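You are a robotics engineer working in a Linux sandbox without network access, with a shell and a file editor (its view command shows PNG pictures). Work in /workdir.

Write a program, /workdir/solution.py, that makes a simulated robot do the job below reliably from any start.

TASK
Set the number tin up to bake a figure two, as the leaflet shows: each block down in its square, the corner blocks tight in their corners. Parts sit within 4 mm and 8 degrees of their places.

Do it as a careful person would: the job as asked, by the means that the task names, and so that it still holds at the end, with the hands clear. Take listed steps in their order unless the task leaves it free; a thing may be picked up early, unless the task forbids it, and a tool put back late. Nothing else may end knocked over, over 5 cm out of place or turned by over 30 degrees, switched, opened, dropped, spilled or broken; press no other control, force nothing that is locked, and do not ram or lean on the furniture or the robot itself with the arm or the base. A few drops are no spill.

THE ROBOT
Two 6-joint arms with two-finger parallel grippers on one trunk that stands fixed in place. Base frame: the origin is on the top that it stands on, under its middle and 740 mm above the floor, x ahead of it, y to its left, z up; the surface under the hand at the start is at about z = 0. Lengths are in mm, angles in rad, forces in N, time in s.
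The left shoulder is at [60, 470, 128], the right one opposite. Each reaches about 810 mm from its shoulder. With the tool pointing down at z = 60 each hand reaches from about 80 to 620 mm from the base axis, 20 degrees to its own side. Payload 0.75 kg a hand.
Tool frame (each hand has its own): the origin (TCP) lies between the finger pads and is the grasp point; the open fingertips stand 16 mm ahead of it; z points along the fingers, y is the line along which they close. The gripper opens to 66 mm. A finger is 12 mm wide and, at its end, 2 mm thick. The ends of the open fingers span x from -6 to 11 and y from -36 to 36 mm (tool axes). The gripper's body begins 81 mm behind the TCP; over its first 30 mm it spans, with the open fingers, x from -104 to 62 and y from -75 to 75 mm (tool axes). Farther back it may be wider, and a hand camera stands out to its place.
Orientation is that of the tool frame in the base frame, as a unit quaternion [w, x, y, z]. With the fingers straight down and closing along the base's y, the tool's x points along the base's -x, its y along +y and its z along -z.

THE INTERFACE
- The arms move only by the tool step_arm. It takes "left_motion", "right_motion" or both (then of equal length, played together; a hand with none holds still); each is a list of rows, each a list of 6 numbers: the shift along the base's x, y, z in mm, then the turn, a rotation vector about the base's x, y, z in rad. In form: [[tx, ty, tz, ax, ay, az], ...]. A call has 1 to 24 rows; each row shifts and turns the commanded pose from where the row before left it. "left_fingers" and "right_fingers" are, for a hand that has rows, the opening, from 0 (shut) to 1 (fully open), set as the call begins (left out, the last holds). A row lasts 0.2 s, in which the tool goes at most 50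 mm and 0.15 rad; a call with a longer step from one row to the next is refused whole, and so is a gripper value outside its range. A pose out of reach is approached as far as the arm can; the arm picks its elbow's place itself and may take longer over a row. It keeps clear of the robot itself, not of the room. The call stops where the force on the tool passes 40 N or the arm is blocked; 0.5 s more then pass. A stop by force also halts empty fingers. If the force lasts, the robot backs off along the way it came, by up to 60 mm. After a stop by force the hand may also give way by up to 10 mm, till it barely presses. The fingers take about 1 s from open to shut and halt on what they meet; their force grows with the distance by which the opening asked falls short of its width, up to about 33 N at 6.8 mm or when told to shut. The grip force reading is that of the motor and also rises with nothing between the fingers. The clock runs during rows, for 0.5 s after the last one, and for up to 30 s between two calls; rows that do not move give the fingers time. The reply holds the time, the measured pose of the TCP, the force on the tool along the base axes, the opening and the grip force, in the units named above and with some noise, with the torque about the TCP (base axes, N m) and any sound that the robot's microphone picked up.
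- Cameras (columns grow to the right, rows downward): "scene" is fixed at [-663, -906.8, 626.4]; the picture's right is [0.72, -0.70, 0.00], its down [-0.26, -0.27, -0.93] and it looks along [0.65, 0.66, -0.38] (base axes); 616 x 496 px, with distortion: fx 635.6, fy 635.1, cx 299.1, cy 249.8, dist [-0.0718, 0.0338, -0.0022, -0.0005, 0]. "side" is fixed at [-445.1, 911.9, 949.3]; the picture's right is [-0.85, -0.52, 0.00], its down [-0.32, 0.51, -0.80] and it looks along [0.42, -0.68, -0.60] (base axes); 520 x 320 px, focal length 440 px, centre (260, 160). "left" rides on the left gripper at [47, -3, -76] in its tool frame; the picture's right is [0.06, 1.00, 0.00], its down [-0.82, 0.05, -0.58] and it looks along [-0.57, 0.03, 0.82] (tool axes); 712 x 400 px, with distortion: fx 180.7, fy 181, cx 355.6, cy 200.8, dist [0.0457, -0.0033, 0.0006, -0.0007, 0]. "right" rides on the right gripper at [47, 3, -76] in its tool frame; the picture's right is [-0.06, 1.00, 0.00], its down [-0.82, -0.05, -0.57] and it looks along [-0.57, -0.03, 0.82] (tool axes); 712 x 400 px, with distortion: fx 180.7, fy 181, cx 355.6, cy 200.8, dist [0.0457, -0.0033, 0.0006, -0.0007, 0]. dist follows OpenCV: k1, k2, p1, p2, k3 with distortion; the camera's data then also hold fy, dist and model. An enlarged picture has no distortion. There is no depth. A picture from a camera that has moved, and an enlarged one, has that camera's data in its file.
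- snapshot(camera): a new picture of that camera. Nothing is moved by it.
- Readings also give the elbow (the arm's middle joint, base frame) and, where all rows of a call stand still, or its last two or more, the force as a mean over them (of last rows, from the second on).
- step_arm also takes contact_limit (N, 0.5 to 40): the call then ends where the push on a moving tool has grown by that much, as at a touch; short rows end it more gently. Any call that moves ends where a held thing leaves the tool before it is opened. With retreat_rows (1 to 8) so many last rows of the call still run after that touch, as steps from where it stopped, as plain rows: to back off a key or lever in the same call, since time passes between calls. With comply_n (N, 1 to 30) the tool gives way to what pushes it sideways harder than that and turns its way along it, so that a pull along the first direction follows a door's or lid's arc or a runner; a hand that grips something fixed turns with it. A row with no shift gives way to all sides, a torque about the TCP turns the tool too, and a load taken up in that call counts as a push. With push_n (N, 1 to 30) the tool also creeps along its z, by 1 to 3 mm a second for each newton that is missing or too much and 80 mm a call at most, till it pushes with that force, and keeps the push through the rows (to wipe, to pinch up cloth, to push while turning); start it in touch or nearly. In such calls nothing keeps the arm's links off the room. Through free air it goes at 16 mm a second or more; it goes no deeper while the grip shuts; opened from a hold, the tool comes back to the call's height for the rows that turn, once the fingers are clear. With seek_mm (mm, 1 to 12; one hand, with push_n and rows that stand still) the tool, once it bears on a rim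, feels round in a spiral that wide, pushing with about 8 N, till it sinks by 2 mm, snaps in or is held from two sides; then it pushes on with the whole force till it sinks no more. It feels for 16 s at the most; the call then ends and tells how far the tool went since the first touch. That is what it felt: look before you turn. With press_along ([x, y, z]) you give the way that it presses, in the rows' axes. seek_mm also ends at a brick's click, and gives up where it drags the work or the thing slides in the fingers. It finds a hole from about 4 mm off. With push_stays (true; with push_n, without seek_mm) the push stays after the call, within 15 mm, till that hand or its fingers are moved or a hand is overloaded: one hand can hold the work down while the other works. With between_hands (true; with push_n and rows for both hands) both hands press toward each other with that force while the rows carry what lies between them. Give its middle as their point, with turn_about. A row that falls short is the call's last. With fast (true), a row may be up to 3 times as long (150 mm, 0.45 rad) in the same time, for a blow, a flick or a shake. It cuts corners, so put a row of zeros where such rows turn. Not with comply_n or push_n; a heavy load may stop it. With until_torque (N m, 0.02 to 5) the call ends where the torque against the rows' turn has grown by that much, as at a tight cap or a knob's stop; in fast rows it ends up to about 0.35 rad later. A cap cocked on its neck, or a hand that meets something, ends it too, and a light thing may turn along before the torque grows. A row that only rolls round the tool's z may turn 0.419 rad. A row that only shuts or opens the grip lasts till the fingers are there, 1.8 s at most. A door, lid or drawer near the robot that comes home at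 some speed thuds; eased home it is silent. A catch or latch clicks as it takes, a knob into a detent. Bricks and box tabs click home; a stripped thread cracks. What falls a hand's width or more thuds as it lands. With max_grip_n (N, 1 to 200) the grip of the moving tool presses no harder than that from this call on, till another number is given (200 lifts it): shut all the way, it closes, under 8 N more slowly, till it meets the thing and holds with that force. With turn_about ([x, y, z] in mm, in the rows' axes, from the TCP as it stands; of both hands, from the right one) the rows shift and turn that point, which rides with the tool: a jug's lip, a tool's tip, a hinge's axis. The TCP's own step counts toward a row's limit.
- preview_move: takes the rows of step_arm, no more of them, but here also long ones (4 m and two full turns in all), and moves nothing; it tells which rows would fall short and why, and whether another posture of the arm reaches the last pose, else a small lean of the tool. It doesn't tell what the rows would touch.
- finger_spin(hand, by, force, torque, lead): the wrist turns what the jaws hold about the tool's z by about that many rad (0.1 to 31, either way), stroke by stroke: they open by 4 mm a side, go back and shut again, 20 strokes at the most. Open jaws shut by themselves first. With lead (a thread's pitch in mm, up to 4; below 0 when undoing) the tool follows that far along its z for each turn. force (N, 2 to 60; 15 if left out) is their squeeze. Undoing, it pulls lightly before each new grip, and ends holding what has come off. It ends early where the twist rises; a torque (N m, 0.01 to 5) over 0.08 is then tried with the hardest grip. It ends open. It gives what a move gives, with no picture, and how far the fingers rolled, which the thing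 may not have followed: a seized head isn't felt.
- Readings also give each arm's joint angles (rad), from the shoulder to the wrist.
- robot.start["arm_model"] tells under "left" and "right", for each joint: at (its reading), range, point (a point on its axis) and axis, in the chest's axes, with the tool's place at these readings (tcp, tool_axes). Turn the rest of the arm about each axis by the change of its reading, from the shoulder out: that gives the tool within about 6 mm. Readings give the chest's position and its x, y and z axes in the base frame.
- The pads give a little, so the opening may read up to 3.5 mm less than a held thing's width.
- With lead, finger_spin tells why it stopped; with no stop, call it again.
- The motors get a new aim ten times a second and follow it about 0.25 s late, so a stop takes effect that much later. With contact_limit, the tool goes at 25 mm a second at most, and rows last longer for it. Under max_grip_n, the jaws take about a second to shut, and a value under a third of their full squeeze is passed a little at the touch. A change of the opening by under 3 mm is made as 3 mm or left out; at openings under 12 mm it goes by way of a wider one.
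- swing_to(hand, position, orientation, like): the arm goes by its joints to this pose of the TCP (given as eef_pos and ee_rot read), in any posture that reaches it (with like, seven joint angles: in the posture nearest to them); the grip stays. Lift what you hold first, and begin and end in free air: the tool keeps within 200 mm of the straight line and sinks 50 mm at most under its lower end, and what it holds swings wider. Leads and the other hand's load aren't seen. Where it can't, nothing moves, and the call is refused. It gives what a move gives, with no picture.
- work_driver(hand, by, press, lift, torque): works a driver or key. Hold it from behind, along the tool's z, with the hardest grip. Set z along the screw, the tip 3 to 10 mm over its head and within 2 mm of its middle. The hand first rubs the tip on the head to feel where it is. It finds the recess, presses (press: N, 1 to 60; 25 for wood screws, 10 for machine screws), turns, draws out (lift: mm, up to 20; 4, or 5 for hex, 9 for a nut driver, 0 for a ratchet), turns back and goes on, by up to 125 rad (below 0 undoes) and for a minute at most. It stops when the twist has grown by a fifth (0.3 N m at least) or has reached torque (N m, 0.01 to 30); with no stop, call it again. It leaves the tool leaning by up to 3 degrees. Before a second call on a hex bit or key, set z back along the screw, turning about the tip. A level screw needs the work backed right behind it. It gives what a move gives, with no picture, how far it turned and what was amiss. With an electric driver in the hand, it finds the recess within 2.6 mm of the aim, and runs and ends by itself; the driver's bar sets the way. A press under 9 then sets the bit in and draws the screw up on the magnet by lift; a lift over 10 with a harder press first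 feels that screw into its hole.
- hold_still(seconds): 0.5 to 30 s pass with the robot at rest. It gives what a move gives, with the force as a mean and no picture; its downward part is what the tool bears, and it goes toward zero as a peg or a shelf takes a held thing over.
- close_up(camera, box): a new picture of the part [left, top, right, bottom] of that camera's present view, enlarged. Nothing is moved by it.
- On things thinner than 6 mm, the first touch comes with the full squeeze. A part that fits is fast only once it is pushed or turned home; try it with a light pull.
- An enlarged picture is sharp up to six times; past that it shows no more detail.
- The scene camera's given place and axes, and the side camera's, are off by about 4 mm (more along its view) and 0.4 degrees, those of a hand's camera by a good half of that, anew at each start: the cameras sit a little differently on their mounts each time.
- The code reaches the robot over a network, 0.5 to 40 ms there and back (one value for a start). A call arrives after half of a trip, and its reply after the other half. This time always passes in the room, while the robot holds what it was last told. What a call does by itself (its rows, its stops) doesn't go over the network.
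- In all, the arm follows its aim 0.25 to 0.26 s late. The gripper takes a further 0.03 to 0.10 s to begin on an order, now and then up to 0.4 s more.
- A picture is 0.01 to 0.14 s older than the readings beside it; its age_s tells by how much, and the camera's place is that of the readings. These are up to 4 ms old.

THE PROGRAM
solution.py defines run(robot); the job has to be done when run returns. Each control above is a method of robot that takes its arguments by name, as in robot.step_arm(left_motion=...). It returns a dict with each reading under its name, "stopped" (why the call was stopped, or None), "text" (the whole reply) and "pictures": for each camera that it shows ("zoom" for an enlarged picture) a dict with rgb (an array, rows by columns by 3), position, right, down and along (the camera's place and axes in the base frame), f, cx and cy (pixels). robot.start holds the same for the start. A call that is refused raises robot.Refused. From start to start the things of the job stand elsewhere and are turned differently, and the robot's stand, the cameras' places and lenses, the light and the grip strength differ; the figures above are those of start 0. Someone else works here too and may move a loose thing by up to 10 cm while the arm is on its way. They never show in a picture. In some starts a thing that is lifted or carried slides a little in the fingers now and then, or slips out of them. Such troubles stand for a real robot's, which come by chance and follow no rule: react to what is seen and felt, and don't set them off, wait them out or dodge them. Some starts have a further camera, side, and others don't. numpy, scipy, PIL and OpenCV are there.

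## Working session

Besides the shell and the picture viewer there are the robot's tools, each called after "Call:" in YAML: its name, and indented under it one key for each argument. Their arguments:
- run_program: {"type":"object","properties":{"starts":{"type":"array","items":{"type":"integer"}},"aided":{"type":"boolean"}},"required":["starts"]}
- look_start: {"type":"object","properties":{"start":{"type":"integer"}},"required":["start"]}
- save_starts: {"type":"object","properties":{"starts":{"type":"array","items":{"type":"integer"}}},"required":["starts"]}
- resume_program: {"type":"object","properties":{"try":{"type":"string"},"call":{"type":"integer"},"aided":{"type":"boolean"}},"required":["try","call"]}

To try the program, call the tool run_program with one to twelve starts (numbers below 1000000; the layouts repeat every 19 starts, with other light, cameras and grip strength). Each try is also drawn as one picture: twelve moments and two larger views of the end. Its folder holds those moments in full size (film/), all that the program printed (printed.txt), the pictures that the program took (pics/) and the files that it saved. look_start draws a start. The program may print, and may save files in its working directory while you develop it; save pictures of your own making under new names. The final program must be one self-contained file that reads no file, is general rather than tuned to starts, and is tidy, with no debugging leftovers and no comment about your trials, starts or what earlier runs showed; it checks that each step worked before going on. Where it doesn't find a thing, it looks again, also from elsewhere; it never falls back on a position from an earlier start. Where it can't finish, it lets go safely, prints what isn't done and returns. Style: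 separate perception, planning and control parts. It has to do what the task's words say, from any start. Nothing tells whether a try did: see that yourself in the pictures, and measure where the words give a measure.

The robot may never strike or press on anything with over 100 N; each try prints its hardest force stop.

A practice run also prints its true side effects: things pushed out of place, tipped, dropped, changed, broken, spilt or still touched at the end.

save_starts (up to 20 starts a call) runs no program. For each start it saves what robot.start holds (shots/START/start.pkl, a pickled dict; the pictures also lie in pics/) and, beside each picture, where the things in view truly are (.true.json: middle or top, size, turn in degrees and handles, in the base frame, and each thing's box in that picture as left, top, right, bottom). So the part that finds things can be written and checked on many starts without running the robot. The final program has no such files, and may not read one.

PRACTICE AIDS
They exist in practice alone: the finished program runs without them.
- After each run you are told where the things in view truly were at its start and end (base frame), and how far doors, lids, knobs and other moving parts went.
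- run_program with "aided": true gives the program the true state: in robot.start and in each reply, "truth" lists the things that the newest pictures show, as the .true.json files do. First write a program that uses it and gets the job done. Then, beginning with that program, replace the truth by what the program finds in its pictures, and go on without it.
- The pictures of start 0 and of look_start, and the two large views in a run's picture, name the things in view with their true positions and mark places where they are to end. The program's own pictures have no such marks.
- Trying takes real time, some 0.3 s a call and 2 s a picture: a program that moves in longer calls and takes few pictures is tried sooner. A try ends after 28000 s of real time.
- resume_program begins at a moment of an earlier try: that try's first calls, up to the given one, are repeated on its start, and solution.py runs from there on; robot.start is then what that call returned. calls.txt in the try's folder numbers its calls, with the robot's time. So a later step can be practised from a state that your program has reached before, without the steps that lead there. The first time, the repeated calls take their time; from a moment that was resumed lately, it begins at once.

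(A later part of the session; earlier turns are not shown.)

```bash
cd /workdir/dev; cat p4_plan.py p4b_route.py
```

```text
# ======================================================================================
# Planning
# ======================================================================================

DOWN = np.diag([-1.0, 1.0, -1.0])           # the tool pointing down and closing along y
CAMERA = np.array([47.0, 0.0, -76.0])       # the hand's camera, in the tool's frame
CAMERA_AXES = np.array([[0, -0.82, -0.57], [1, 0, 0], [0, -0.57, 0.82]])
SIGHT = unit([-0.1, 0.0, 1.0])              # the middle of what the fingers leave it to see
KNOB_OPENING = 38.0                         # of the fingers on their way round a knob
KNOB_GRIP = 58.5                            # how high on a block they hold it
CARRY = 98.0                                # the height of a carried block's underside
OVER_RIBS = 10.5                            # and its height just before it is set down

JOINT_LOW = np.array([-2.9, -1.2, 0.3, -2.0, 0.3, -2.85])
JOINT_HIGH = np.array([2.9, 1.33, 2.7, 2.0, 2.12, 2.85])


class Hand:
    """An arm's geometry, and its hand's bias.

    The joints are counted alike for both arms: swing, lean, bend, roll, pitch and spin.
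    """

    def __init__(self, side, model, chest):
        points = np.array(model["point"], float)
        self.side, self.outward = side, np.sign(points[1, 1]) * Y
        self.shoulder = points[1] + chest
        self.upper, self.fore = length(points[3] - points[1]), length(points[5] - points[3])
        self.wrist = length(model["tcp"] - points[5])
        self.bias = Bias()
        self.mishaps = []       # poses of the tool at which a step went wrong

    def reading_at(self, joints):
        swing, lean, bend, roll, pitch, spin = np.moveaxis(joints, -1, 0)
        upper = about(Z, swing) @ about(Y, lean)
        fore = upper @ about(Y, bend)
        tool = fore @ about(Z, roll) @ about(Y, pitch) @ about(Z, spin)
        return pose(self.shoulder + self.upper * upper[..., 2] + self.fore * fore[..., 2]
                    + self.wrist * tool[..., 2], tool)

    def joints_at(self, reading):
        wrist = reading[..., :3, 3] - self.wrist * reading[..., :3, 2] - self.shoulder
        swing = np.arctan2(wrist[..., 1], wrist[..., 0])
        bend = np.arccos(np.clip((dot(wrist, wrist) - self.upper ** 2 - self.fore ** 2)
                                 / (2 * self.upper * self.fore), -1, 1))
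        lean = angle_between(wrist, Z) - np.arctan2(self.fore * np.sin(bend),
                                                    self.upper + self.fore * np.cos(bend))
        rest = about(Y, -lean - bend) @ about(Z, -swing) @ reading[..., :3, :3]
        return np.stack([swing, lean, bend, np.arctan2(rest[..., 1, 2], rest[..., 0, 2]),
                         np.arccos(np.clip(rest[..., 2, 2], -1, 1)),
                         np.arctan2(rest[..., 2, 1], -rest[..., 2, 0])], -1)

    def tool_at(self, joints):
        return self.bias.true(self.reading_at(joints))

    def joints_for(self, tool):
        return self.joints_at(self.bias.as_read(tool))

    def strain(self, tool):
        """How awkward poses of the tool are for the arm; infinite where they are out of reach."""
        joints = self.joints_for(tool)
        margins = np.minimum(joints - JOINT_LOW, JOINT_HIGH - joints)
        cost = np.sum(np.maximum(1 - margins / 0.3, 0) ** 2, -1) + 0.5 * joints[..., 3] ** 2
        for mishap in self.mishaps:
            apart = (tool - mishap)[..., :3, :] / (0.7, 0.7, 0.7, 50)
            cost = cost + 2 * np.exp(-np.sum(apart ** 2, (-1, -2)))
        return np.where(margins.min(-1) > 0, cost, np.inf)


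def skin(xs, ys, zs, step=22):
    """Points all over the surface of a box."""
    spans = [np.linspace(a, b, int(np.ceil((b - a) / step)) + 1) for a, b in (xs, ys, zs)]
    points = grid(*spans)
    return points[np.any((points == points[0]) | (points == points[-1]), 1)]


GRIPPER_BODY = np.vstack([
    skin((-24, 30), (-75, 75), (-92, -63)),         # the fingers' rail
    skin((40, 62), (-12, 12), (-88, -66)),          # the camera
    skin((-30, 30), (-24, 24), (-225, -100), 32),   # the motors up to the wrist
    skin((-112, -60), (-22, 22), (-130, -90))])     # the housing opposite the camera


FINGER = fingers_shape(0).solids[0].wire
GRIPPER = np.vstack([FINGER, FINGER * (1, -1, 1), GRIPPER_BODY])
GRIPPER_SIDES = np.repeat((0.5, -0.5, 0), (len(FINGER), len(FINGER), len(GRIPPER_BODY)))
GRIPPER_ROOM = np.where(GRIPPER_SIDES, 2 + 0.08 * (FINGER_TIP - GRIPPER[:, 2]), 9.0)


def gripper_points(tools, openings):
    """Points all over the gripper, for each of these poses and openings."""
    apart = np.multiply.outer(openings, GRIPPER_SIDES)
    return apply(tools, GRIPPER) + apart[..., None] * tools[..., None, :3, 1]


def robot_itself(hands):
    """The post in the middle and the bases of the arms."""
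    ring = compass(12)
    solids = [Solid.prism(48 * ring, 0, 105),
              Solid(np.vstack([24 * ring + (0, 0, 100), 24 * ring + (-190, 0, 600)]))]
    for hand in hands:
        foot = hand.shoulder * (1, 1, 0)
        solids += [Solid.prism(foot + 108 * ring, 0, 12), Solid.prism(foot + 72 * ring, 0, 80),
                   Solid.prism(foot + 50 * ring, 0, 420)]
    return [Thing(Shape([solid], lines_of(solid, 500, 0)), np.eye(4)) for solid in solids]


def room_around(points, things, floor=0.0, enough=25.0):
    """How far points are from the floor and from the nearest thing, if nearer than enough."""
    flat = points.reshape(-1, 3)
    room = np.minimum(flat[:, 2] - floor, enough)
    for thing in things:
        corners = apply(thing.pose, thing.shape.corners)
        near = np.flatnonzero(flat[:, 2] < corners[:, 2].max() + enough)
        for axis in (1, 0):
            values, span = flat[near, axis], corners[:, axis]
            near = near[(values > span.min() - enough) & (values < span.max() + enough)]
        room[near] = np.minimum(room[near], thing.distance(flat[near]))
    return room.reshape(points.shape[:-1])


def gripper_room(tools, openings, things, floor=0.0):
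    """By how many mm the gripper has more room than it needs, at each of these poses."""
    return np.min(room_around(gripper_points(tools, openings), things, floor) - GRIPPER_ROOM, -1)


def crowding(room):
    return np.where(room < 0, np.inf, 2 * np.maximum(1 - room / 8, 0) ** 2)


def tool_attitudes(tilts, count=24):
    """The tool turned all round the upright, and tilted about the line along which it closes.

    At a tilt above 0 its camera is on the lower side. Returns the rotations and their tilts.
    """
    azimuth, tilt = grid(np.arange(count) * 2 * np.pi / count, np.array(tilts) * DEG).T
    return about(Z, azimuth) @ DOWN @ about(Y, -tilt), tilt


def plan_look(hand, now, target, distance, things, lowest=120.0, prefer=None):
    """A pose of the tool from which its camera sees a point from above, or None."""
    attitudes, _ = tool_attitudes((-15, 0, 10, 20, 30, 40, 50))
    tools = pose(target - attitudes @ (CAMERA + distance * SIGHT), attitudes)
    way = np.abs(hand.joints_for(tools) - hand.joints_for(now)).max(1)
    cost = (hand.strain(tools) + (angle_between(attitudes @ SIGHT, -Z) / 0.4) ** 2 + 0.3 * way
            + crowding(gripper_room(tools, FULL_OPENING, things) - 8))
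    if prefer is not None:
        cost += 8 * angle_between(attitudes[:, :, 0] * (1, 1, 0), prefer) ** 2
    cost[tools[:, 2, 3] < lowest] = np.inf
    return tools[np.argmin(cost)] if np.isfinite(cost.min()) else None


def plan_travel(hand, now, goal, opening, load, things):
    """The joints along a clear way between two poses; load is a thing in the tool's frame."""
    def way_over(stops):
        joints = hand.joints_for(np.array(stops))
        legs = [np.linspace(a, b, 2 + int(np.abs(b - a).max() / 0.03))[1:]
                for a, b in zip(joints, joints[1:])]
        return np.vstack([joints[:1], *legs])

    def least_room(joints):
        tools = hand.tool_at(joints)
        room = gripper_room(tools, opening, things)
        if load is not None:
            carried = apply(tools @ load.pose, load.shape.wire)
            room = np.minimum(room, room_around(carried, things).min(1) - 3)
        return np.min(room - np.minimum(min(room[0], room[-1]) - 2, 5))

    def raised(tool, by):
        """The tool higher up, and drawn in as far as the arm needs it to get there."""
        inward = unit((hand.shoulder - tool[:3, 3]) * (1, 1, 0))
        tools = shifted(tool, by * Z + np.outer((0, 15, 30, 60, 100), inward))
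        return next(iter(tools[np.isfinite(hand.strain(tools))]), tool)

    routes = [[now, goal]] + [[now, raised(now, by), raised(goal, by), goal] for by in (25, 60, 110)]
    routes.append([now, raised(now, 60), resting_pose(hand), raised(goal, 60), goal])
    return next((way for way in map(way_over, routes) if least_room(way) >= 0), None)


def resting_pose(hand):
    """High up at the hand's own side, out of the other one's way."""
    return pose(hand.shoulder * (1, 1, 0) + (230, 0, 290), DOWN)



@dataclass(frozen=True, eq=False)
class Place:
    """Where a block belongs in the tin.

    home tells, for the tin's x and y, on which side it has a wall or a neighbour to meet.
    A block whose place is tight on both sides goes in twisted.
    """
    name: str
    shape: BlockShape
    cell: tuple
    yaw: float
    home: tuple
    twist: float = 0.0

    @property
    def pose(self):
        return flat_pose(self.cell[0] * PITCH, self.cell[1] * PITCH, TIN_FLOOR, self.yaw)

    def entry(self, height, share=1.0):
        """The block on its way in: clear of all sides at share 1, over its place at share 0."""
        at = turned(self.pose, Z * self.twist * share, apply(self.pose, self.shape.knob))
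        outline = self.shape.body.corners
        jut = np.max(apply(at, outline)[:, :2] * self.home, 0) \
            - np.max(apply(self.pose, outline)[:, :2] * self.home, 0)
        least = 0.7 if self.shape is CORNER else 0.0
        gap = least + (4.0 - least) * share
        return shifted(at, (*(-(jut + gap) * self.home), height - TIN_FLOOR))

    def miss(self, at):
        """By which shift and turn a block's pose in the tin's frame is off this place."""
        return difference(self.pose, self.shape.nearest_twin(at, self.pose)[0])

    def seats(self, at, slack=1.0):
        """Whether a block at this pose in the tin's frame is down in this place, not up on a rib."""
        shift, spin = self.miss(at)
        print(f"      seat {self.name}: {shift.round(1)} {(spin / DEG).round(1)}")  #dev
        misses = np.array([np.abs(shift[:2]).max(), shift[2], length(spin[:2]), abs(spin[2])])
        return np.all(misses < slack * np.array([1.7, 2.5, 1.4 * DEG, 2.5 * DEG]))

    def is_near(self, at):
        """Whether a block at this pose in the tin's frame only needs to be set down anew."""
        shift, spin = self.miss(at)
        return length(shift) < 9 and length(spin) < 12 * DEG

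    def is_blocked_by(self, shape, at):
        """Whether a block at this pose in the tin's frame is in the way of this place."""
        outline = apply(at, shape.wire) * (1, 1, 0) + BLOCK_TOP / 2 * Z
        return min(Thing(self.shape, self.entry(TIN_FLOOR, share)).distance(outline).min()
                   for share in (0, 1)) < 2


FIGURE_TWO = (
    Place("upper left square", SQUARE, (1, 1), 0, (0, 1)),
    Place("upper middle square", SQUARE, (1, 0), 0, (0, 1)),
    Place("lower right square", SQUARE, (-1, -1), 0, (0, -1)),
    Place("lower middle square", SQUARE, (-1, 0), 0, (0, -1)),
    Place("top left corner", CORNER, (2, 1), 180 * DEG, (1, 1), -30 * DEG),
    Place("top right corner", CORNER, (2, -1), 90 * DEG, (1, -1)),
    Place("middle left corner", CORNER, (0, 1), 180 * DEG, (1, 1)),
    Place("middle right corner", CORNER, (0, -1), 0, (-1, -1)))


@dataclass
class Grasps:
    """Poses of the tool in a block's frame, each with the width held and a cost; or just one."""
    tools: np.ndarray
    widths: np.ndarray
    costs: np.ndarray

    @property
    def openings(self):
        return np.where(self.widths > KNOB_OPENING, FULL_OPENING, KNOB_OPENING)

    def __getitem__(self, which):
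        return Grasps(self.tools[which], self.widths[which], self.costs[which])


@lru_cache
def grasps_of(shape):
    """All ways to hold a block: by its knob or, if it lies awkwardly, by its body."""
    attitudes, tilts = tool_attitudes((-60, -45, -30, -15, 0, 10, 20, 30, 45, 60, 75))
    tools = [pose(shape.knob + KNOB_GRIP * Z, attitudes)]
    widths = [np.full(len(tilts), 2 * KNOB_RADIUS)]
    costs = [np.maximum(np.abs(tilts) / (45 * DEG), 1) ** 2 - 1]
    tips = shape.knob + 0.55 * (shape.body.corners[:len(shape.body.corners) // 2] - shape.knob)
    pinches = [(Z, (*tip[:2], BLOCK_TOP / 2), BLOCK_TOP, 0) for tip in tips]
    if shape is SQUARE:
        pinches += [(axis, shape.middle, 2 * BLOCK_HALF, 8) for axis in (X, Y)]
    for axis, point, width, short in pinches:
        for closing in (axis, -axis):
            attitudes = turn_between(Y, closing) @ about(Y, np.arange(24) * 15 * DEG)
            tools.append(pose(point - short * attitudes[:, :, 2], attitudes))
            widths.append(np.full(24, width))
            costs.append(np.full(24, 2.0))
    grasps = Grasps(np.vstack(tools) @ pose(-PAD), np.concatenate(widths), np.concatenate(costs))

    by_knob = grasps.widths < KNOB_OPENING
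    room = np.inf
    for back in (0, 8, 16, 24, 32):
        points = gripper_points(backed(grasps.tools, back), grasps.widths + 1)
        body, _, head, neck = (solid.distance(points) for solid in shape.solids)
        body[np.outer(~by_knob, GRIPPER_SIDES != 0)] = np.inf
        knob = np.where(by_knob[:, None], np.inf, np.minimum(head, neck))
        room = np.minimum(room, np.min(np.minimum(body, knob) - GRIPPER_ROOM, 1))
    grasps.costs += np.maximum(1 - room / 2, 0)
    return grasps[room > -0.5]


def backed(tool, by):
    """The tool drawn back along its fingers."""
    return tool @ pose(-by * Z)


def pose_costs(hand, tools, openings, things, floor, ways):
    """What it costs a hand to be at each of these poses, and at those that ways(poses) adds."""
    costs = (angle_between(tools[..., :3, 2], -Z) / (30 * DEG)) ** 2
    costs[costs > 5] = np.inf
    possible = np.isfinite(costs)
    costs[possible] += np.max([hand.strain(way) for way in ways(tools[possible], possible)], 0)
    possible = np.isfinite(costs)
    openings = np.broadcast_to(openings, costs.shape)[possible]
    costs[possible] += crowding(np.min([gripper_room(way, openings, things, floor)
                                        for way in ways(tools[possible], possible)[:2]], 0))
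    return costs


def grasp_costs(hand, poses, grasps, things, floor=0.0):
    """What it costs to take a block up from, or to set it down at, each pose with each grasp."""
    def ways(tools, _):
        return tools, backed(tools, 30), backed(tools, 70), shifted(tools, CARRY * Z)

    tools = poses[..., None, :, :] @ grasps.tools
    return grasps.costs + pose_costs(hand, tools, grasps.openings, things, floor, ways)


def insert_costs(hand, place, grasps, scene, without):
    """What it costs to put a block into its place with each grasp."""
    stops = scene.tin.pose @ np.array([place.pose, place.entry(10), place.entry(CARRY)])
    inside = [block for block in scene.blocks if block is not without and scene.holds(block.middle)]
    things = [thing for thing in scene.obstacles() if thing not in scene.blocks] + inside
    tools = stops[0] @ grasps.tools
    costs = pose_costs(hand, tools, grasps.openings, things, 0.0,
                       lambda _, which: stops[:, None] @ grasps.tools[which])
    costs += 2 * (angle_between(tools[:, :3, 2], -Z) / (30 * DEG)) ** 2
    costs[(grasps.widths > KNOB_OPENING) | (costs > 12)] = np.inf
    block = Thing(place.shape, stops[0])
    for i in np.flatnonzero(np.isfinite(costs)):
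        costs[i] += 10 * np.exp(-lines_in_sight(tools[i], scene.tin, [block, *inside]) / 14)
        costs[i] += 4 * np.exp(-lines_in_sight(tools[i], block, [scene.tin, *inside]) / 8)
    return grasps.costs + costs


def lines_in_sight(tool, thing, others):
    """How many line points of a thing a hand would see from a pose, in the worst direction."""
    eye = apply(tool, CAMERA)
    points, tangents, *_ = thing.shape.lines_from(apply(inverse(thing.pose), eye))
    points = apply(thing.pose, points)
    right, down, along = ((apply(inverse(tool), points) - CAMERA) @ CAMERA_AXES).T
    seen = (np.abs(right) < 0.95 * along) & (down < 0) & (down > -1.05 * along)
    if isinstance(thing.shape, BlockShape):
        seen &= points[:, 2] < thing.pose[2, 3] + BLOCK_TOP - 0.01
    for other in (Thing(fingers_shape(2 * KNOB_RADIUS), tool), *others):
        seen[seen] = ~other.hides(eye, points[seen], 0.5)
    level = tangents[seen, :2]
    return np.linalg.eigvalsh(level.T @ level)[0]


def parking_poses(shape, scene, without):
    """Poses at which a block can be set down for a new grasp, and what each costs."""
    things = scene.obstacles(without)
    upright, *lying = shape.resting_attitudes(12)
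    inside = apply(scene.tin.pose, grid(np.arange(-100, 101, 25), (-46, -23, 0, 23, 46), [TIN_RIB]))
    poses = pose(inside[:, None] - upright @ shape.knob, upright).reshape(-1, 4, 4)
    room = room_around(apply(poses, shape.wire), things, -100).min(1)
    poses, costs = poses[room > 6], crowding(room[room > 6] - 6)

    outside = grid(np.arange(150, 400, 30), np.arange(-400, 401, 30), [30])
    room = room_around(outside, things, -200, 110)
    spots = []
    for side in (-1, 1, -1, 1):
        merit = np.where(outside[:, 1] * side > 0, room - np.abs(np.abs(outside[:, 1]) - 230) / 8, -np.inf)
        merit[room < 60] = -np.inf
        if np.isfinite(merit.max()) and not scene.holds(outside[np.argmax(merit)]):
            spots.append(outside[np.argmax(merit)])
            room = np.minimum(room, length(outside - spots[-1]) - 30)
    attitudes = np.vstack([upright, *lying])
    heights = BOARD_TOP / 2 - np.min(attitudes[:, 2] @ (shape.corners - shape.middle).T, 1)
    for spot in spots:
        middles = spot * (1, 1, 0) + np.outer(heights, Z)
        poses = np.vstack([poses, pose(middles - attitudes @ shape.middle, attitudes)])
        costs = np.r_[costs, np.full(len(attitudes), 2.0)]
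    return poses, costs


STOP_COST = 4.0         # of setting a block down for a new grasp


@dataclass
class Start:
    """How the move of a block begins. twin is that of its look-alike poses which is meant."""
    cost: float
    hand: Hand
    grasp: Grasps
    block: Thing
    twin: np.ndarray


def cheapest_start(hands, scene, blocks, onward=None):
    """The best way to take up one of the blocks, given what it costs each hand to go on with each grasp."""
    starts = []
    for block in blocks:
        twins, grasps = block.pose @ block.shape.symmetries, grasps_of(block.shape)
        for hand in hands:
            costs = grasp_costs(hand, twins, grasps, scene.obstacles(block), min(block.lowest, BOARD_TOP))
            costs += onward[hand] if onward else 0
            twin, grasp = np.unravel_index(np.argmin(costs), costs.shape)
            starts.append(Start(costs.min(), hand, grasps[grasp], block, twins[twin]))
    return min(starts, key=lambda start: start.cost)


def plan_stops(hands, scene, place, without):
    """What the way to a place costs by way of up to two stops for a new grasp.

    Returns the poses to stop at, the cost from each of them, and that with each hand's grasps.
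    """
    grasps, things = grasps_of(place.shape), scene.obstacles(without)
    poses, fees = parking_poses(place.shape, scene, without)
    holds = {hand: grasp_costs(hand, poses, grasps, things) for hand in hands}
    onward = inserts = {hand: insert_costs(hand, place, grasps, scene, without) for hand in hands}
    for _ in range(2):
        rest = STOP_COST + fees + np.min([holds[hand] + onward[hand] for hand in hands], (0, 2))
        onward = {hand: np.minimum(inserts[hand], np.min(holds[hand] + rest[:, None], 0, initial=np.inf))
                  for hand in hands}
    return poses, rest, onward


def plan_start(hands, scene, blocks, place):
    """How to begin the cheapest chain of grasps and stops that takes one of some blocks to a place."""
    inserts = {hand: insert_costs(hand, place, grasps_of(place.shape), scene, blocks[0]) for hand in hands}
    start = cheapest_start(hands, scene, blocks, inserts)
    for block in sorted(blocks, key=lambda block: tilt_of(block.pose) > 45 * DEG):
        if start.cost > STOP_COST + 2:
            other = cheapest_start(hands, scene, [block], plan_stops(hands, scene, place, block)[2])
            start = min(start, other, key=lambda start: start.cost)
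            if np.isfinite(other.cost):
                break
    return start


def plan_reseat(hands, scene, block, place):
    """How to take hold of a block that is nearly in its place."""
    grasps = grasps_of(place.shape)
    twin = block.shape.nearest_twin(block.pose, scene.tin.pose @ place.pose)[0]
    costs = np.array([insert_costs(hand, place, grasps, scene, block) for hand in hands])
    hand, grasp = np.unravel_index(np.argmin(costs), costs.shape)
    return Start(costs.min(), hands[hand], grasps[grasp], block, twin)


def grasps_on(load, width):
    """The grasp that a hand has of its load, for each of the load's look-alike poses."""
    tools = inverse(load.pose @ load.shape.symmetries)
    return Grasps(tools, np.full(len(tools), width), np.zeros(len(tools)))


def plan_delivery(hands, scene, hand, load, width, place):
    """Where a hand is to take its load: its look-alike pose in the tool's frame that is meant,
    and the pose to set it down at, or None for its place. Returns None if there is no way."""
    grasps = grasps_on(load, width)
    direct = insert_costs(hand, place, grasps, scene, None)
    if direct.min() > STOP_COST + 2:
        poses, rest, _ = plan_stops(hands, scene, place, None)
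        costs = grasp_costs(hand, poses, grasps, scene.obstacles()) + np.minimum(rest, 100)[:, None]
        if costs.min(initial=np.inf) < direct.min():
            stop, twin = np.unravel_index(np.argmin(costs), costs.shape)
            return inverse(grasps.tools[twin]), poses[stop]
    return (inverse(grasps.tools[np.argmin(direct)]), None) if np.isfinite(direct.min()) else None


def plan_aside(scene, hand, load, width):
    """A free pose outside the tin at which a hand can set its load down, or None."""
    poses = [at for at in parking_poses(load.shape, scene, None)[0] if not scene.holds(at[:3, 3])]
    if not poses:
        return None
    costs = grasp_costs(hand, np.array(poses), grasps_on(load, width), scene.obstacles())[:, 0]
    costs += tilt_of(np.array(poses))
    return poses[np.argmin(costs)] if np.isfinite(costs.min()) else None
```

```bash
cd /workdir/dev; cat p5_control.py; cat z_dev.py z_dev2.py
```

```text
# ======================================================================================
# Control
# ======================================================================================

FRICTION = np.array([2, 14.5, 3.5, 3, 2, 2.5]) * 1e-3    # how far each joint trails its command
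JITTER = 0.003                                      # by how much a joint's resting place varies
ROW_SHIFT, ROW_TURN = 34.0, 0.1                     # the most that a row of a way covers
STRIP = (178, 0, 534, 200)                          # the free part of a hand's picture


class Trouble(Exception):
    """A step did not go as planned."""


def droop(joints):
    """By how much the arm's weight keeps its joints from their command."""
    upper, fore = np.sin(joints[1]), np.sin(joints[1] + joints[2])
    return np.array([0, 17 * upper + 10 * fore, 10 * fore, 0, 0, 0]) * -1e-3


class Link:
    """The robot and its newest readings, which tell of both arms."""

    def __init__(self, robot):
        self.robot, self.readings = robot, robot.start

    def step(self, **orders):
        try:
            self.readings = self.robot.step_arm(**orders)
        except self.robot.Refused as refusal:
            raise Trouble(f"a move was refused: {refusal}") from refusal
        if self.readings["stopped"]:
            raise Trouble(f"a move was stopped: {self.readings['stopped']}")


class Arm:
    """Moves one hand, leading each joint by what its friction makes it trail."""

    def __init__(self, link, hand):
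        self.link, self.hand, self.side = link, hand, hand.side
        self.wanted = self.joints       # the joints that were last asked for
        self.command = self.wanted + droop(self.wanted)     # what the motors are taken to aim at
        self.goal = self.tool           # the pose that it last set out for
        self.touching = False
        self.load = None                # the block that it holds, in the tool's frame
        self.white = None               # the colour of grey things in its camera

    @property
    def reading(self):
        w, x, y, z = self.link.readings[f"{self.side}_ee_rot"]
        return pose(self.link.readings[f"{self.side}_eef_pos"],
                    Rotation.from_quat([x, y, z, w]).as_matrix())

    @property
    def tool(self):
        return self.hand.bias.true(self.reading)

    @property
    def aim(self):
        """The pose that was last asked for; it differs from the tool's while that presses."""
        return self.hand.tool_at(self.wanted)

    @property
    def joints(self):
        return self.hand.joints_at(self.reading)

    @property
    def opening(self):
        return float(self.link.readings[f"{self.side}_gripper_width"])

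    def drive(self, commands):
        """Takes the motors' aim through rows of joints."""
        rows = []
        for command in commands:
            shift, spin = difference(self.hand.reading_at(self.command), self.hand.reading_at(command))
            parts = int(max(length(shift) / 49, length(spin) / 0.148)) + 1
            rows += [(np.r_[shift, spin] / parts).tolist()] * parts
            self.command = command
        rows += [[0.0] * 6] * 2
        try:
            for i in range(0, len(rows), 24):
                self.link.step(**{f"{self.side}_motion": rows[i:i + 24]})
        except Trouble:
            self.wanted, self.command, self.touching = self.joints, self.joints + droop(self.joints), False
            raise

    def follow(self, way, touch=False):
        """Goes through rows of joints. With touch, the way may end against something.

        A free arm learns from each miss. One that touches something does not, so that it
        never presses harder from move to move.
        """
        way = np.vstack([self.wanted, way])
        start, commands = self.joints, []
        lead = (self.command - droop(self.wanted) - self.wanted) * self.touching
        moving = np.minimum(np.ptp(way, axis=0) / JITTER, 1)
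        for before, joints in zip(way, way[1:]):
            heading = np.sign(joints - before) * (np.abs(joints - before) > 1e-5)
            lead = np.where(heading, (1 - moving) * lead * self.touching + moving * heading * FRICTION, lead)
            commands.append(joints + lead + droop(joints))
        self.drive(commands)
        self.wanted, self.touching = way[-1], touch
        if not touch:
            gain = min(0.45 + 2 * np.abs(self.joints - start).max(), 0.9)
            self.command = self.command - gain * np.clip(self.wanted - self.joints, -0.03, 0.03)
            self.wanted = self.joints

    def relax(self):
        """Stops pressing, and stays where it is."""
        if self.touching:
            self.drive([self.joints + droop(self.joints)])
            self.wanted, self.touching = self.joints, False

    def travel(self, way):
        """Follows a finely spaced way of joints, easing in and out."""
        poses = self.hand.reading_at(way)
        steps = [difference(a, b) for a, b in zip(poses, poses[1:])]
        done = np.cumsum([0] + [max(length(shift) / ROW_SHIFT, length(spin) / ROW_TURN, 1e-6)
                                for shift, spin in steps])
        count = int(np.ceil(done[-1])) + 2
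        pace = np.minimum(np.minimum(np.arange(count) + 1, count - np.arange(count)), 2)
        marks = np.cumsum(pace) / pace.sum() * done[-1]
        self.follow(np.stack([np.interp(marks, done, column) for column in way.T], -1))

    def move(self, *tools, step=20.0, touch=False):
        """Goes in straight lines through these poses of the tool, step mm a row."""
        at, poses, self.goal = self.aim, [], tools[-1]
        for tool in tools:
            shift, spin = difference(at, tool)
            count = int(np.ceil(max(length(shift) / step, length(spin) / (0.004 * step + 0.02), 1)))
            poses += [blend(at, tool, (i + 1) / count) for i in range(count)]
            at = tool
        way = self.hand.joints_for(np.array(poses))
        if np.abs(np.diff(np.vstack([self.wanted, way]), axis=0)).max() > 1.0:
            raise Trouble(f"the {self.side} arm has no straight way there")
        self.follow(way, touch)

    def settle(self, tool, point, within, tries=3):
        """Moves to a pose, and again till a point of the tool's frame is level with its place.

        within tells by how many mm it may be off sideways and in height.
        """
        for _ in range(tries):
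            miss = apply(self.tool, point) - apply(tool, point)
            if length(miss[:2]) > within[0] or abs(miss[2]) > within[1]:
                self.move(tool)

    def set_fingers(self, opening):
        self.relax()
        self.link.step(**{f"{self.side}_motion": [[0.0] * 6] * 3,
                          f"{self.side}_fingers": opening / FULL_OPENING})
        self.wanted = self.joints

    def look(self, box=STRIP):
        """A picture of the hand's camera: a part of it enlarged, or with box None all of it."""
        if box is None:
            picture = self.link.robot.snapshot(camera=self.side)["pictures"][self.side]
        else:
            picture = self.link.robot.close_up(camera=self.side, box=list(box))["pictures"]["zoom"]
        opening = self.opening + (1.5 if self.load else 0)
        return View(picture, self.reading, opening, self.hand.bias, self.white)



import pickle, time, traceback
class Rec:
    def __init__(s,robot): s.r=robot; s.start=robot.start; s.Refused=robot.Refused; s.last=robot.start; s.moves=[]; s.n=0
    def step_arm(s,**k):
        s.last=s.r.step_arm(**k); s.n+=1; s.moves.append((s.n,k,{a:b for a,b in s.last.items() if a!='pictures'})); return s.last
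    def snapshot(s,**k): s.n+=1; s.pic=s.r.snapshot(**k); return s.pic
    def close_up(s,**k): s.n+=1; s.pic=s.r.close_up(**k); return s.pic
LOOKS=[]
_look=Arm.look
def look(arm,*a,**k):
    v=_look(arm,*a,**k); r=arm.link.robot; sc=JOB.scene; b=arm.hand.bias
    pic=dict(list(r.pic['pictures'].values())[0]); del pic['rgb']
    nm={SQUARE:'S',CORNER:'C',TIN:'T',LEAFLET:'L'}
    LOOKS.append(dict(n=r.n,side=arm.side,pic=pic,reading=v.reading,opening=v.opening,white=v.white,bias=(b.sag.copy(),b.rise,b.offset.copy()),lev=b.levelled_at,
        things=[(nm[t.shape],t.pose.copy(),t in sc.placed.values()) for t in sc.things()],load=arm.load and (nm[arm.load.shape],arm.load.pose.copy()),truth=r.pic.get('truth')))
    print(f'    [pic {r.n}]'); return v
Arm.look=look
def run(robot):
    global JOB
    import builtins
    robot=Rec(robot); out=open('log.txt','w'); keep=builtins.print; t0=time.time()
    def pr(*a):
        keep(*a,file=out); out.flush()
        if str(a[0]).startswith(('Trying','While','Not done')): keep(*a)
    globals()['print']=pr
    np.set_printoptions(suppress=True)
    try:
        JOB=Job(robot); JOB.run()
    except Exception: keep(traceback.format_exc()[-900:]); pr(traceback.format_exc())
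    keep('calls',robot.n,'looks',len(LOOKS),'real s',round(time.time()-t0))
    pickle.dump((LOOKS,robot.moves),open('log.pkl','wb'))


import pickle, time, traceback
class Rec:
    def __init__(s,robot): s.r=robot; s.start=robot.start; s.Refused=robot.Refused; s.last=robot.start; s.moves=[]; s.n=0
    def step_arm(s,**k):
        s.last=s.r.step_arm(**k); s.n+=1; s.moves.append((s.n,k,{a:b for a,b in s.last.items() if a!='pictures'})); return s.last
    def snapshot(s,**k): s.n+=1; s.pic=s.r.snapshot(**k); return s.pic
    def close_up(s,**k): s.n+=1; s.pic=s.r.close_up(**k); return s.pic
LOOKS=[]
_look=Arm.look
def look(arm,*a,**k):
    v=_look(arm,*a,**k); r=arm.link.robot; sc=JOB.scene; b=arm.hand.bias
    pic=dict(list(r.pic['pictures'].values())[0]); del pic['rgb']
    nm={SQUARE:'S',CORNER:'C',TIN:'T',LEAFLET:'L'}
    LOOKS.append(dict(n=r.n,side=arm.side,pic=pic,reading=v.reading,opening=v.opening,white=v.white,bias=(b.sag.copy(),b.rise,b.offset.copy()),lev=b.levelled_at,
        things=[(nm[t.shape],t.pose.copy(),t in sc.placed.values()) for t in sc.things()],load=arm.load and (nm[arm.load.shape],arm.load.pose.copy()),truth=r.pic.get('truth')))
    print(f'    [pic {r.n}]'); return v
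Arm.look=look
def run(robot):
    global JOB
    import builtins
    robot=Rec(robot); out=open('log.txt','w'); keep=builtins.print; t0=time.time()
    def pr(*a):
        keep(*a,file=out); out.flush()
        if str(a[0]).startswith(('Trying','While','Not done')): keep(*a)
    globals()['print']=pr
    np.set_printoptions(suppress=True)
    try:
        JOB=Job(robot); JOB.run()
    except Exception: keep(traceback.format_exc()[-900:]); pr(traceback.format_exc())
    keep('calls',robot.n,'looks',len(LOOKS),'real s',round(time.time()-t0))
    pickle.dump((LOOKS,robot.moves),open('log.pkl','wb'))
_sd=Worker.set_down; RNG=np.random.default_rng(int(time.time()*1000)%100000); TRIED={}
class Off:
    def __init__(s,p,d): s.p,s.d=p,d; s.shape,s.home,s.pose=p.shape,p.home,p.pose
    def entry(s,*a): return shifted(s.p.entry(*a),s.d)
def sd(self,arm,place):
    TRIED[place]=TRIED.get(place,0)+1
    if TRIED[place]==1:
        d=np.zeros(3); k=RNG.integers(2); h=place.home[k] or RNG.choice((-1,1))
        d[k]=-h*(RNG.uniform(1.5,3.5) if place.shape is SQUARE else RNG.uniform(2.5,6)); print('   OFFSET',d.round(1))
        return _sd(self,arm,Off(place,d))
    return _sd(self,arm,place)
Worker.set_down=sd
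```

```bash
cd /workdir/dev; cat p6_job.py; cat t24.py; cat sumry.py
```

```text
class Worker:
    """Takes the hands about, looks with them, and handles one block at a time."""

    def __init__(self, robot):
        link, start = Link(robot), robot.start
        self.hands = [Hand(side, start["arm_model"][side], np.array(start["chest position"]))
                      for side in ("right", "left")]
        self.arms = {hand: Arm(link, hand) for hand in self.hands}
        self.busy = self.arms[self.hands[0]]        # the arm that moved last
        self.scene = Scene(robot_itself(self.hands))

    def travel(self, arm, tool):
        self.busy, arm.goal = arm, tool
        way = plan_travel(arm.hand, arm.aim, tool, arm.opening, arm.load, self.scene.obstacles())
        if way is None:
            raise Trouble(f"the {arm.side} arm has no clear way")
        arm.travel(way)

    def rest(self, arm):
        if length(arm.tool[:3, 3] - resting_pose(arm.hand)[:3, 3]) > 40:
            self.travel(arm, resting_pose(arm.hand))

    def go(self, arm, tool):
        """Takes one hand to a pose, after the other one has made way."""
        for other in self.arms.values():
            if other is not arm:
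                self.rest(other)
        self.travel(arm, tool)

    def look_at(self, target, distance, arm=None, lowest=130.0, prefer=None, box=STRIP):
        """A picture of a point from above, by this arm or by the better placed one; or None."""
        arms = [arm] if arm else sorted(
            self.arms.values(), key=lambda arm: -target @ arm.hand.outward - 60 * (arm is self.busy))
        for share in (1, 0.85, 0.7):
            for arm in arms:
                tool = plan_look(arm.hand, arm.tool, target, share * distance,
                                 self.scene.obstacles(), lowest, prefer)
                if tool is not None:
                    self.go(arm, tool)
                    return arm.look(box)
        return None

    def find_tin(self, arm, view=None):
        """Searches for the tin in this picture, then in others; returns the one that shows it."""
        scene, out = self.scene, arm.hand.outward
        arm.hand.bias.forget()
        middle = scene.tin.pose[:3, 3] if scene.tin else 280 * X
        views = (self.look_at(middle + offset, 370, arm, 200 if scene.leaflet else 270, out)
                 for offset in (0 * X, 70 * out, -70 * out, -70 * X, 70 * X))
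        for view in filter(None, chain([view], views)):
            view.locate()
            if scene.see_tin(view, arm.load, anywhere=True):
                return view
        raise Trouble("the tin is not to be seen")

    def watch(self, arm, block, within, all_round=False):
        """Looks that a block is still within so many mm of where the hand is going for it."""
        scene, view = self.scene, arm.look()
        if scene.holds(block.middle):
            scene.see_tin(view)
        before, hidden = block.pose, scene.shown_share(view, block) < 0.45
        seen = block in scene.see_blocks(view) if all_round else scene.see_block(view, block)
        if not seen and (all_round or not hidden):
            scene.drop(block)
            raise Trouble(f"the {block.shape.name} is no longer where it was")
        if length(apply(block.pose, block.shape.inside) - apply(before, block.shape.inside)).max() > within:
            raise Trouble(f"the {block.shape.name} has moved")

    def grip(self, arm, block, width):
        opening = arm.opening
        arm.set_fingers(0)
        print("   width", arm.opening)  #dev
        if abs(arm.opening + 1.5 - width) > 4:
            arm.set_fingers(opening)
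            raise Trouble(f"the fingers missed the {block.shape.name}")
        self.scene.drop(block)
        arm.load = Thing(block.shape, inverse(arm.tool) @ block.pose)

    def let_go(self, arm):
        """Opens the fingers where they are; returns the block."""
        block = Thing(arm.load.shape, arm.tool @ arm.load.pose)
        arm.set_fingers(KNOB_OPENING if arm.opening < 25 else FULL_OPENING)
        arm.load = None
        self.scene.blocks.append(block)
        return block

    def lift(self, arm):
        """Takes the load straight up to the height at which it is carried."""
        rise = CARRY - Thing(arm.load.shape, arm.tool @ arm.load.pose).lowest
        if rise > 8:
            arm.move(shifted(arm.tool, 6 * Z), shifted(arm.tool, rise * Z))

    def take_hold(self, start):
        arm, block, grasp = self.arms[start.hand], start.block, start.grasp
        block.pose = start.twin
        self.scene.loosen(block)
        arm.set_fingers(float(grasp.openings))
        self.go(arm, backed(block.pose @ grasp.tools, 70))
        self.watch(arm, block, 30, all_round=True)
        things, floor = self.scene.obstacles(block), min(block.lowest, BOARD_TOP)
        if gripper_room(block.pose @ grasp.tools, grasp.openings, things, floor) < -2:
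            raise Trouble(f"the hand has no room at the {block.shape.name}")
        arm.move(backed(block.pose @ grasp.tools, 25))
        self.watch(arm, block, 12)
        for _ in range(3):
            arm.move(block.pose @ grasp.tools, step=12)
            self.watch(arm, block, 8)
            miss = np.abs(apply(inverse(arm.tool) @ block.pose @ grasp.tools, PAD) - PAD)
            print("   grasp miss", miss.round(1))  #dev
            if np.all(miss < (1.7, 2.2, 2.2)):
                break
        if miss.max() > 4.5:
            raise Trouble(f"the hand does not get to the {block.shape.name}")
        self.grip(arm, block, grasp.widths)

    def pick(self, start):
        self.take_hold(start)
        self.lift(self.busy)
        self.scene.see_held(self.busy.look(), self.busy.load, steady=False)

    def holding_at(self, arm, at):
        """The tool's pose that has the load at a pose in the tin's frame."""
        return self.scene.tin.pose @ at @ inverse(arm.load.pose)

    def sight(self, arm, aim, least=0.0):
        """Looks at the load and the tin; returns how far the load is off a pose in the tin's frame."""
        view = arm.look()
        if not self.scene.see_held(view, arm.load):
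            raise Trouble("the held block is not to be seen")
        if not self.scene.see_tin(view, arm.load, least=least):
            raise Trouble("the tin is not where it was")
        at = self.scene.in_tin(view.tool @ arm.load.pose)
        print(f"   z {aim[2, 3]:.0f}: off aim {difference(aim, at)[0].round(1)} {(difference(aim, at)[1] / DEG).round(1)}")  #dev
        return length(apply(at, arm.load.shape.inside) - apply(aim, arm.load.shape.inside)).max()

    def bring(self, arm, *poses, step=20.0, touch=False):
        """Moves the load through poses in the tin's frame."""
        arm.move(*(self.holding_at(arm, at) for at in poses), step=step, touch=touch)

    def lower_into_tin(self, arm, at):
        """Carries the load to a pose in the tin's frame, coming from straight above."""
        height = Thing(arm.load.shape, at).lowest
        high, rim = (shifted(at, (above - height) * Z) for above in (CARRY, TIN_RIM + 10))
        self.go(arm, self.holding_at(arm, high))
        self.sight(arm, high, least=0.78)
        for _ in range(3):
            self.bring(arm, rim)
            if self.sight(arm, rim) < 5:
                break
        arm.settle(self.holding_at(arm, shifted(rim, -2 * Z)), arm.load.middle, (1.5, 4))
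        self.bring(arm, at, step=12)
        if self.sight(arm, at) > 8:
            raise Trouble("the block met something on its way into the tin")

    def set_down(self, arm, place):
        """Sets the load down from just above its place, and pushes it home."""
        over = place.entry(OVER_RIBS, 0)
        if self.sight(arm, over) > 10:
            raise Trouble("the block does not get over its place")
        arm.settle(self.holding_at(arm, over), arm.load.pose[:3, 3], (0.6, 2))
        print("   settled", (self.scene.in_tin(arm.tool @ arm.load.pose)[:3, 3] - over[:3, 3]).round(1))  #dev
        self.bring(arm, place.entry(TIN_FLOOR - 2, 0), step=4, touch=True)
        print("   pressed", (self.scene.in_tin(arm.tool @ arm.load.pose)[:3, 3] - place.pose[:3, 3]).round(1))  #dev
        self.slide(arm, place, np.multiply(place.home, 2.0))

    def slide(self, arm, place, beyond):
        """Slides the load along the tin's floor, aiming so far beyond its place."""
        self.bring(arm, shifted(place.pose, (*beyond, -1.5)), step=2, touch=True)
        if self.sight(arm, place.pose) > 12:
            raise Trouble("the block does not go down")

    def sits(self, view, place, block, slack=1.0):
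        """Whether a picture shows a block down in a place."""
        scene = self.scene
        return (scene.see_tin(view) and scene.see_seated(view, block, place.pose)
                and place.seats(scene.in_tin(block.pose), slack))

    def mend(self, arm, place, lift):
        """Gets a load into its place that is nearly there: by sliding it, or by setting it down anew."""
        miss = place.miss(self.scene.in_tin(arm.tool @ arm.load.pose))[0][:2]
        if lift:
            arm.move(shifted(arm.tool, 6 * Z), step=4)
        self.scene.see_held(arm.look(), arm.load, steady=False)
        if lift:
            self.set_down(arm, place)
        else:
            self.slide(arm, place, np.multiply(place.home, 1.0) - 1.5 * unit(miss))

    def leave_seated(self, arm, place):
        """Lets go of a block in its place, mends it till it sits there, and draws back."""
        block = self.let_go(arm)
        for lift in (False, True, False):
            if self.sits(arm.look(), place, block):
                break
            self.grip(arm, block, 2 * KNOB_RADIUS)
            self.mend(arm, place, lift)
            block = self.let_go(arm)
        arm.move(backed(arm.tool, 45))
        if not self.sits(arm.look(), place, block, 1.25):
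            raise Trouble(f"the {place.name} does not sit right")
        self.scene.placed[place] = block

    def insert(self, arm, place):
        self.lower_into_tin(arm, place.entry(OVER_RIBS + 5))
        self.bring(arm, *(place.entry(OVER_RIBS + 5 * share, share) for share in (0.75, 0.5, 0.25, 0)), step=4)
        self.set_down(arm, place)
        self.leave_seated(arm, place)

    def reseat(self, start, place):
        """Sets a block anew that is nearly in its place."""
        arm = self.arms[start.hand]
        self.take_hold(start)
        self.mend(arm, place, lift=True)
        self.leave_seated(arm, place)

    def park(self, arm, at):
        """Sets the load down at a pose, in the tin or beside it."""
        if self.scene.holds(at[:3, 3]):
            at = self.scene.in_tin(at)
            self.lower_into_tin(arm, shifted(at, 10 * Z))
            tool = self.holding_at(arm, shifted(at, -1.5 * Z))
        else:
            self.go(arm, shifted(at, CARRY * Z) @ inverse(arm.load.pose))
            self.scene.see_held(arm.look(), arm.load)
            tool = at @ inverse(arm.load.pose)
            arm.move(shifted(tool, 14 * Z))
        arm.move(tool, step=4, touch=True)
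        block = self.let_go(arm)
        arm.move(backed(arm.tool, 45))
        self.scene.see_block(arm.look(), block)

    def set_aside(self, arm):
        at = plan_aside(self.scene, arm.hand, arm.load, arm.opening)
        if at is None:
            raise Trouble("there is no room to set the block down")
        self.park(arm, at)

    def get_clear(self, arm):
        """Draws a hand up and away from whatever it was at."""
        arm.relax()
        if arm.load is not None and arm.opening < KNOB_RADIUS:
            arm.load = None
        if arm.load is not None:
            self.lift(arm)
        elif arm.tool[2, 3] < 135:
            back = backed(arm.tool, 35)
            arm.move(back, shifted(back, max(140 - back[2, 3], 0) * Z))


# ======================================================================================
# The job
# ======================================================================================

ROUNDS = 50             # steps, failed ones included, before the job is given up
SEARCHES = 6


class Job:
    """Fills the places in the leaflet's order, and finds its way back after a failed step."""

    def __init__(self, robot):
        self.worker = Worker(robot)
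        self.scene, self.hands = self.worker.scene, self.worker.hands
        self.failures = 0       # in a row
        self.searches = 0
        self.searched = False   # since anything last went wrong
        self.lost_at = None     # where that was

    def survey(self):
        """Looks over the table with each hand, and finds where its fingers really are."""
        worker, scene, pictures = self.worker, self.scene, []
        for arm in worker.arms.values():
            out = arm.hand.outward
            views = [worker.look_at(280 * X + y * out, 370, arm, 270, out) for y in (370, 200, 40)]
            views = [view for view in views if view is not None]
            arm.white = np.median([view.white for view in views], 0)
            arm.hand.bias.offset += find_fingers(views)
            worker.find_tin(arm, views[-1])
            pictures += views[::-1]
        scene.leaflet = self.find_leaflet()
        for view in pictures:
            view.locate()
            scene.see_blocks(view)

    def find_leaflet(self):
        """The leaflet; if it cannot be made out, the hands keep off all the room behind the tin."""
        tin = self.scene.tin
        for offset in ((230, 50, 0), (230, -50, 0), (190, 130, 0), (190, -130, 0)):
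            view = self.worker.look_at(tin.pose[:3, 3] + offset, 400, None, 285, -X, None)
            fit = view and find_leaflet(view, tin)
            print("leaflet", offset, fit and (fit.pose[:3, 3].round(), round(yaw_of(fit.pose) / DEG), fit.hits, round(fit.support, 2)))  #dev
            if fit:
                return Thing(LEAFLET, fit.pose)
        return Thing(LEAFLET, tin.pose @ pose((2.5 * PITCH + 20) * X))

    def search(self):
        """Looks all over the table till no block is missing, first where one most likely is."""
        scene = self.scene
        self.searches, self.searched = self.searches + 1, True
        fellows = [block.middle for block in scene.loose(scene.missing()[0])]
        likely = self.lost_at if self.lost_at is not None else np.mean(fellows or [280 * X], 0)
        spots = grid((90, 270, 450), (-440, -220, 0, 220, 440), [0])
        spots = spots[room_around(spots + 5 * Z, scene.fixtures, -100) > 0]
        for spot in spots[np.argsort(length(spots - likely))]:
            view = self.worker.look_at(spot, 340) if scene.missing() else None
            if view is not None:
                scene.see_blocks(view, thorough=True)

    def inspect(self):
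        """Looks whether the placed blocks still sit right, and for loose ones in the tin."""
        worker, scene = self.worker, self.scene
        view = worker.look_at(scene.tin.pose[:3, 3], 300, prefer=worker.busy.hand.outward)
        if view is None or not scene.see_tin(view, least=0.78):
            view = worker.find_tin(worker.busy, view)
        scene.placed = {place: block for place, block in scene.placed.items()
                        if scene.see_seated(view, block, place.pose) and place.seats(scene.in_tin(block.pose), 1.5)}
        scene.see_blocks(view, thorough=True)
        for place in FIGURE_TWO:
            for block in scene.loose(place.shape):
                if place not in scene.placed and place.is_near(scene.in_tin(block.pose)):
                    view = worker.look_at(block.middle, 190, lowest=110)
                    if view is not None and worker.sits(view, place, block, 1.25):
                        scene.placed[place] = block

    def next_place(self):
        return next((place for place in FIGURE_TWO if place not in self.scene.placed), None)

    def fetch(self, place):
        """Takes up a block for a place or, if one is in that place's way, sets it aside."""
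        worker, scene = self.worker, self.scene
        home = apply(scene.tin.pose, place.pose[:3, 3])
        strays = sorted((block for block in scene.loose() if scene.holds(block.middle)),
                        key=lambda block: length(block.middle - home))
        blocks = [block for block in strays if block.shape is place.shape][:1] or scene.loose(place.shape)
        if not blocks:
            raise Trouble(f"no {place.shape.name} block is to be found")
        if place.is_near(scene.in_tin(blocks[0].pose)):
            worker.reseat(self.possible(plan_reseat(self.hands, scene, blocks[0], place)), place)
            return
        later = [scene.placed[other] for other in FIGURE_TWO[FIGURE_TWO.index(place):] if other in scene.placed]
        in_the_way = [block for block in strays + later if block not in blocks
                      and place.is_blocked_by(block.shape, scene.in_tin(block.pose))]
        if in_the_way:
            worker.pick(self.possible(cheapest_start(self.hands, scene, in_the_way)))
            worker.set_aside(worker.busy)
        else:
            worker.pick(self.possible(plan_start(self.hands, scene, blocks, place)))

    def possible(self, start):
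        """The start of a move, if there is one; else the block has to be looked for anew."""
        print(f"{self.next_place().name}: {start.hand.side} cost {start.cost:.1f} width {start.grasp.widths} tilt {angle_between(start.grasp.tools[:3, 2], -Z) / DEG:.0f} from {start.block.middle.round()} leaning {tilt_of(start.block.pose) / DEG:.0f}")  #dev
        if not np.isfinite(start.cost):
            self.scene.drop(start.block)
            raise Trouble(f"no hand can take the {start.block.shape.name} block")
        return start

    def deliver(self, arm, place):
        plan = plan_delivery(self.hands, self.scene, arm.hand, arm.load, arm.opening, place)
        if plan is None:
            raise Trouble("the block cannot be taken anywhere as it is held")
        arm.load.pose, stop = plan
        print("   to", "its place" if stop is None else (stop[:3, 3].round(), round(tilt_of(stop) / DEG)))  #dev
        if stop is None:
            self.worker.insert(arm, place)
        else:
            self.worker.park(arm, stop)

    def recover(self):
        """Gets the hand clear after a failed step, and looks how things stand."""
        worker, scene, arm = self.worker, self.scene, self.worker.busy
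        self.lost_at, self.searched = apply(arm.tool, PAD) * (1, 1, 0), False
        arm.hand.mishaps.append(arm.goal)
        worker.get_clear(arm)
        if scene.leaflet is None:
            return
        if arm.load is not None:
            if self.failures < 2 and arm.load.shape is self.next_place().shape:
                scene.see_held(arm.look(), arm.load)
                worker.find_tin(arm)
                return
            worker.set_aside(arm)
        if scene.tin.distance(self.lost_at + 25 * Z) < 90:
            self.inspect()
        if not scene.holds(self.lost_at):
            view = worker.look_at(self.lost_at, 320)
            if view is not None:
                scene.see_blocks(view, thorough=True)

    def advance(self):
        """Takes the next step; returns whether the job is done."""
        worker, scene, place = self.worker, self.scene, self.next_place()
        if scene.leaflet is None:
            self.survey()
        if place is None:
            self.inspect()
            return self.next_place() is None
        if worker.busy.load is None:
            if scene.missing() and not self.searched and self.searches < SEARCHES:
                self.search()
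            self.fetch(place)
        if worker.busy.load is not None:
            self.deliver(worker.busy, place)
        return False

    def finish(self):
        """Leaves both hands empty and clear of everything, as far as that can be done."""
        worker = self.worker
        for arm in sorted(worker.arms.values(), key=lambda arm: arm is not worker.busy):
            for _ in range(3):
                try:
                    worker.get_clear(arm)
                    if arm.load is not None:
                        worker.set_aside(arm)
                    worker.rest(arm)
                    break
                except Trouble as trouble:
                    print(f"While clearing away: {trouble}.")

    def run(self):
        done = False
        for _ in range(ROUNDS):
            try:
                if self.failures:
                    self.recover()
                done = self.advance()
                self.failures = 0
            except Trouble as trouble:
                self.failures += 1
                print(f"Trying again: {trouble}.")
            if done or self.failures > 7:
                break
        self.finish()
        if not done:
            empty = [place.name for place in FIGURE_TWO if place not in self.scene.placed]
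            print("Not done:", ", ".join(empty) or "the last look at the tin")


def run(robot):
    Job(robot).run()
from devlib import *
def state(run,n):
    L=looks(run); ns=sorted(L); l=L[min(k for k in ns if k>n)]; v,sc,load=replay(run,l)
    st=start(int(run.split('start')[-1])%19); hands=[Hand(s,st['arm_model'][s],np.array(st['chest position'])) for s in('right','left')]
    for h in hands:
        l=[L[k] for k in ns if k<=n and L[k]['side']==h.side][-1]; h.bias.sag,h.bias.rise,h.bias.offset=l['bias']
    sc.fixtures=robot_itself(hands); return hands,sc,load
def lying(run):
    L=looks(run)
    for n,l in L.items():
        if sum(t[2] for t in l['things'])==7 and any(t[0]=='C' and not t[2] and tilt_of(t[1])>1.3 for t in l['things']): return n-1
if __name__=='__main__':
  for run in sys.argv[1:]:
    L=looks(run); hands,sc,load=state(run,lying(run) or [n for n,l in L.items() if any(t[0]=='C' and tilt_of(t[1])>1.3 for t in l['things'])][-1]-1)
    b=[b for b in sc.loose(CORNER) if tilt_of(b.pose)>1.3][0]; G=grasps_of(CORNER); place=FIGURE_TWO[-1]
    print(run,b.middle.round(),'axis',b.pose[:3,2].round(2),'lowest',b.lowest.round(1),'leaflet',sc.leaflet.pose[:3,3].round(),len(sc.placed))
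    poses,rest,onward=plan_stops(hands,sc,place,b)
    print(' stops',len(poses),'finite',np.isfinite(rest).sum(),'in tin',sum(sc.holds(p[:3,3]) for p in poses), np.unique(poses[~np.array([sc.holds(p[:3,3]) for p in poses])][:,:2,3].round(-2),axis=0).tolist())
    for h in hands:
        c=grasp_costs(h,b.pose[None],G,sc.obstacles(b),min(b.lowest,BOARD_TOP))[0]
        print(' ',h.side,'pickable',[(int(G.widths[i]),round(angle_between(G.tools[i,:3,2],-Z)/DEG),round(float(G.tools[i,2,0]),1),round(float(c[i]),1),round(float(onward[h][i]),1)) for i in np.flatnonzero(np.isfinite(c))][:14],'onward finite',np.isfinite(onward[h]).sum())
import sys,re,glob
def rundir(run): return sorted(glob.glob(f'/workdir/runs/{run}' if '_' in run else f'/workdir/runs/*_start{run}'))[-1]
sq=lambda s:re.sub(r'\[ ','[',re.sub(r'\.(?=[ \]])','',re.sub(' +',' ',s.strip()))).replace(' ]',']')
for run in sys.argv[1:]:
    print('==',run); pic=0
    for l in open(rundir(run)+'/log.txt'):
        l=l.rstrip()
        if l.startswith('    [pic'): pic=l[9:-1]
        elif l.startswith('      seat'): print(f' S{pic}',sq(l.split(':')[1]),end='')
        elif not l.startswith('    '):
            if l.startswith(('   z','   grasp miss','   width','   to its','   settled','   pressed')): continue
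            elif l.startswith('   '): print(' |',sq(l),end='')
            else: print(f'\n@{pic}',sq(l)[:110],end='')
    print()
```

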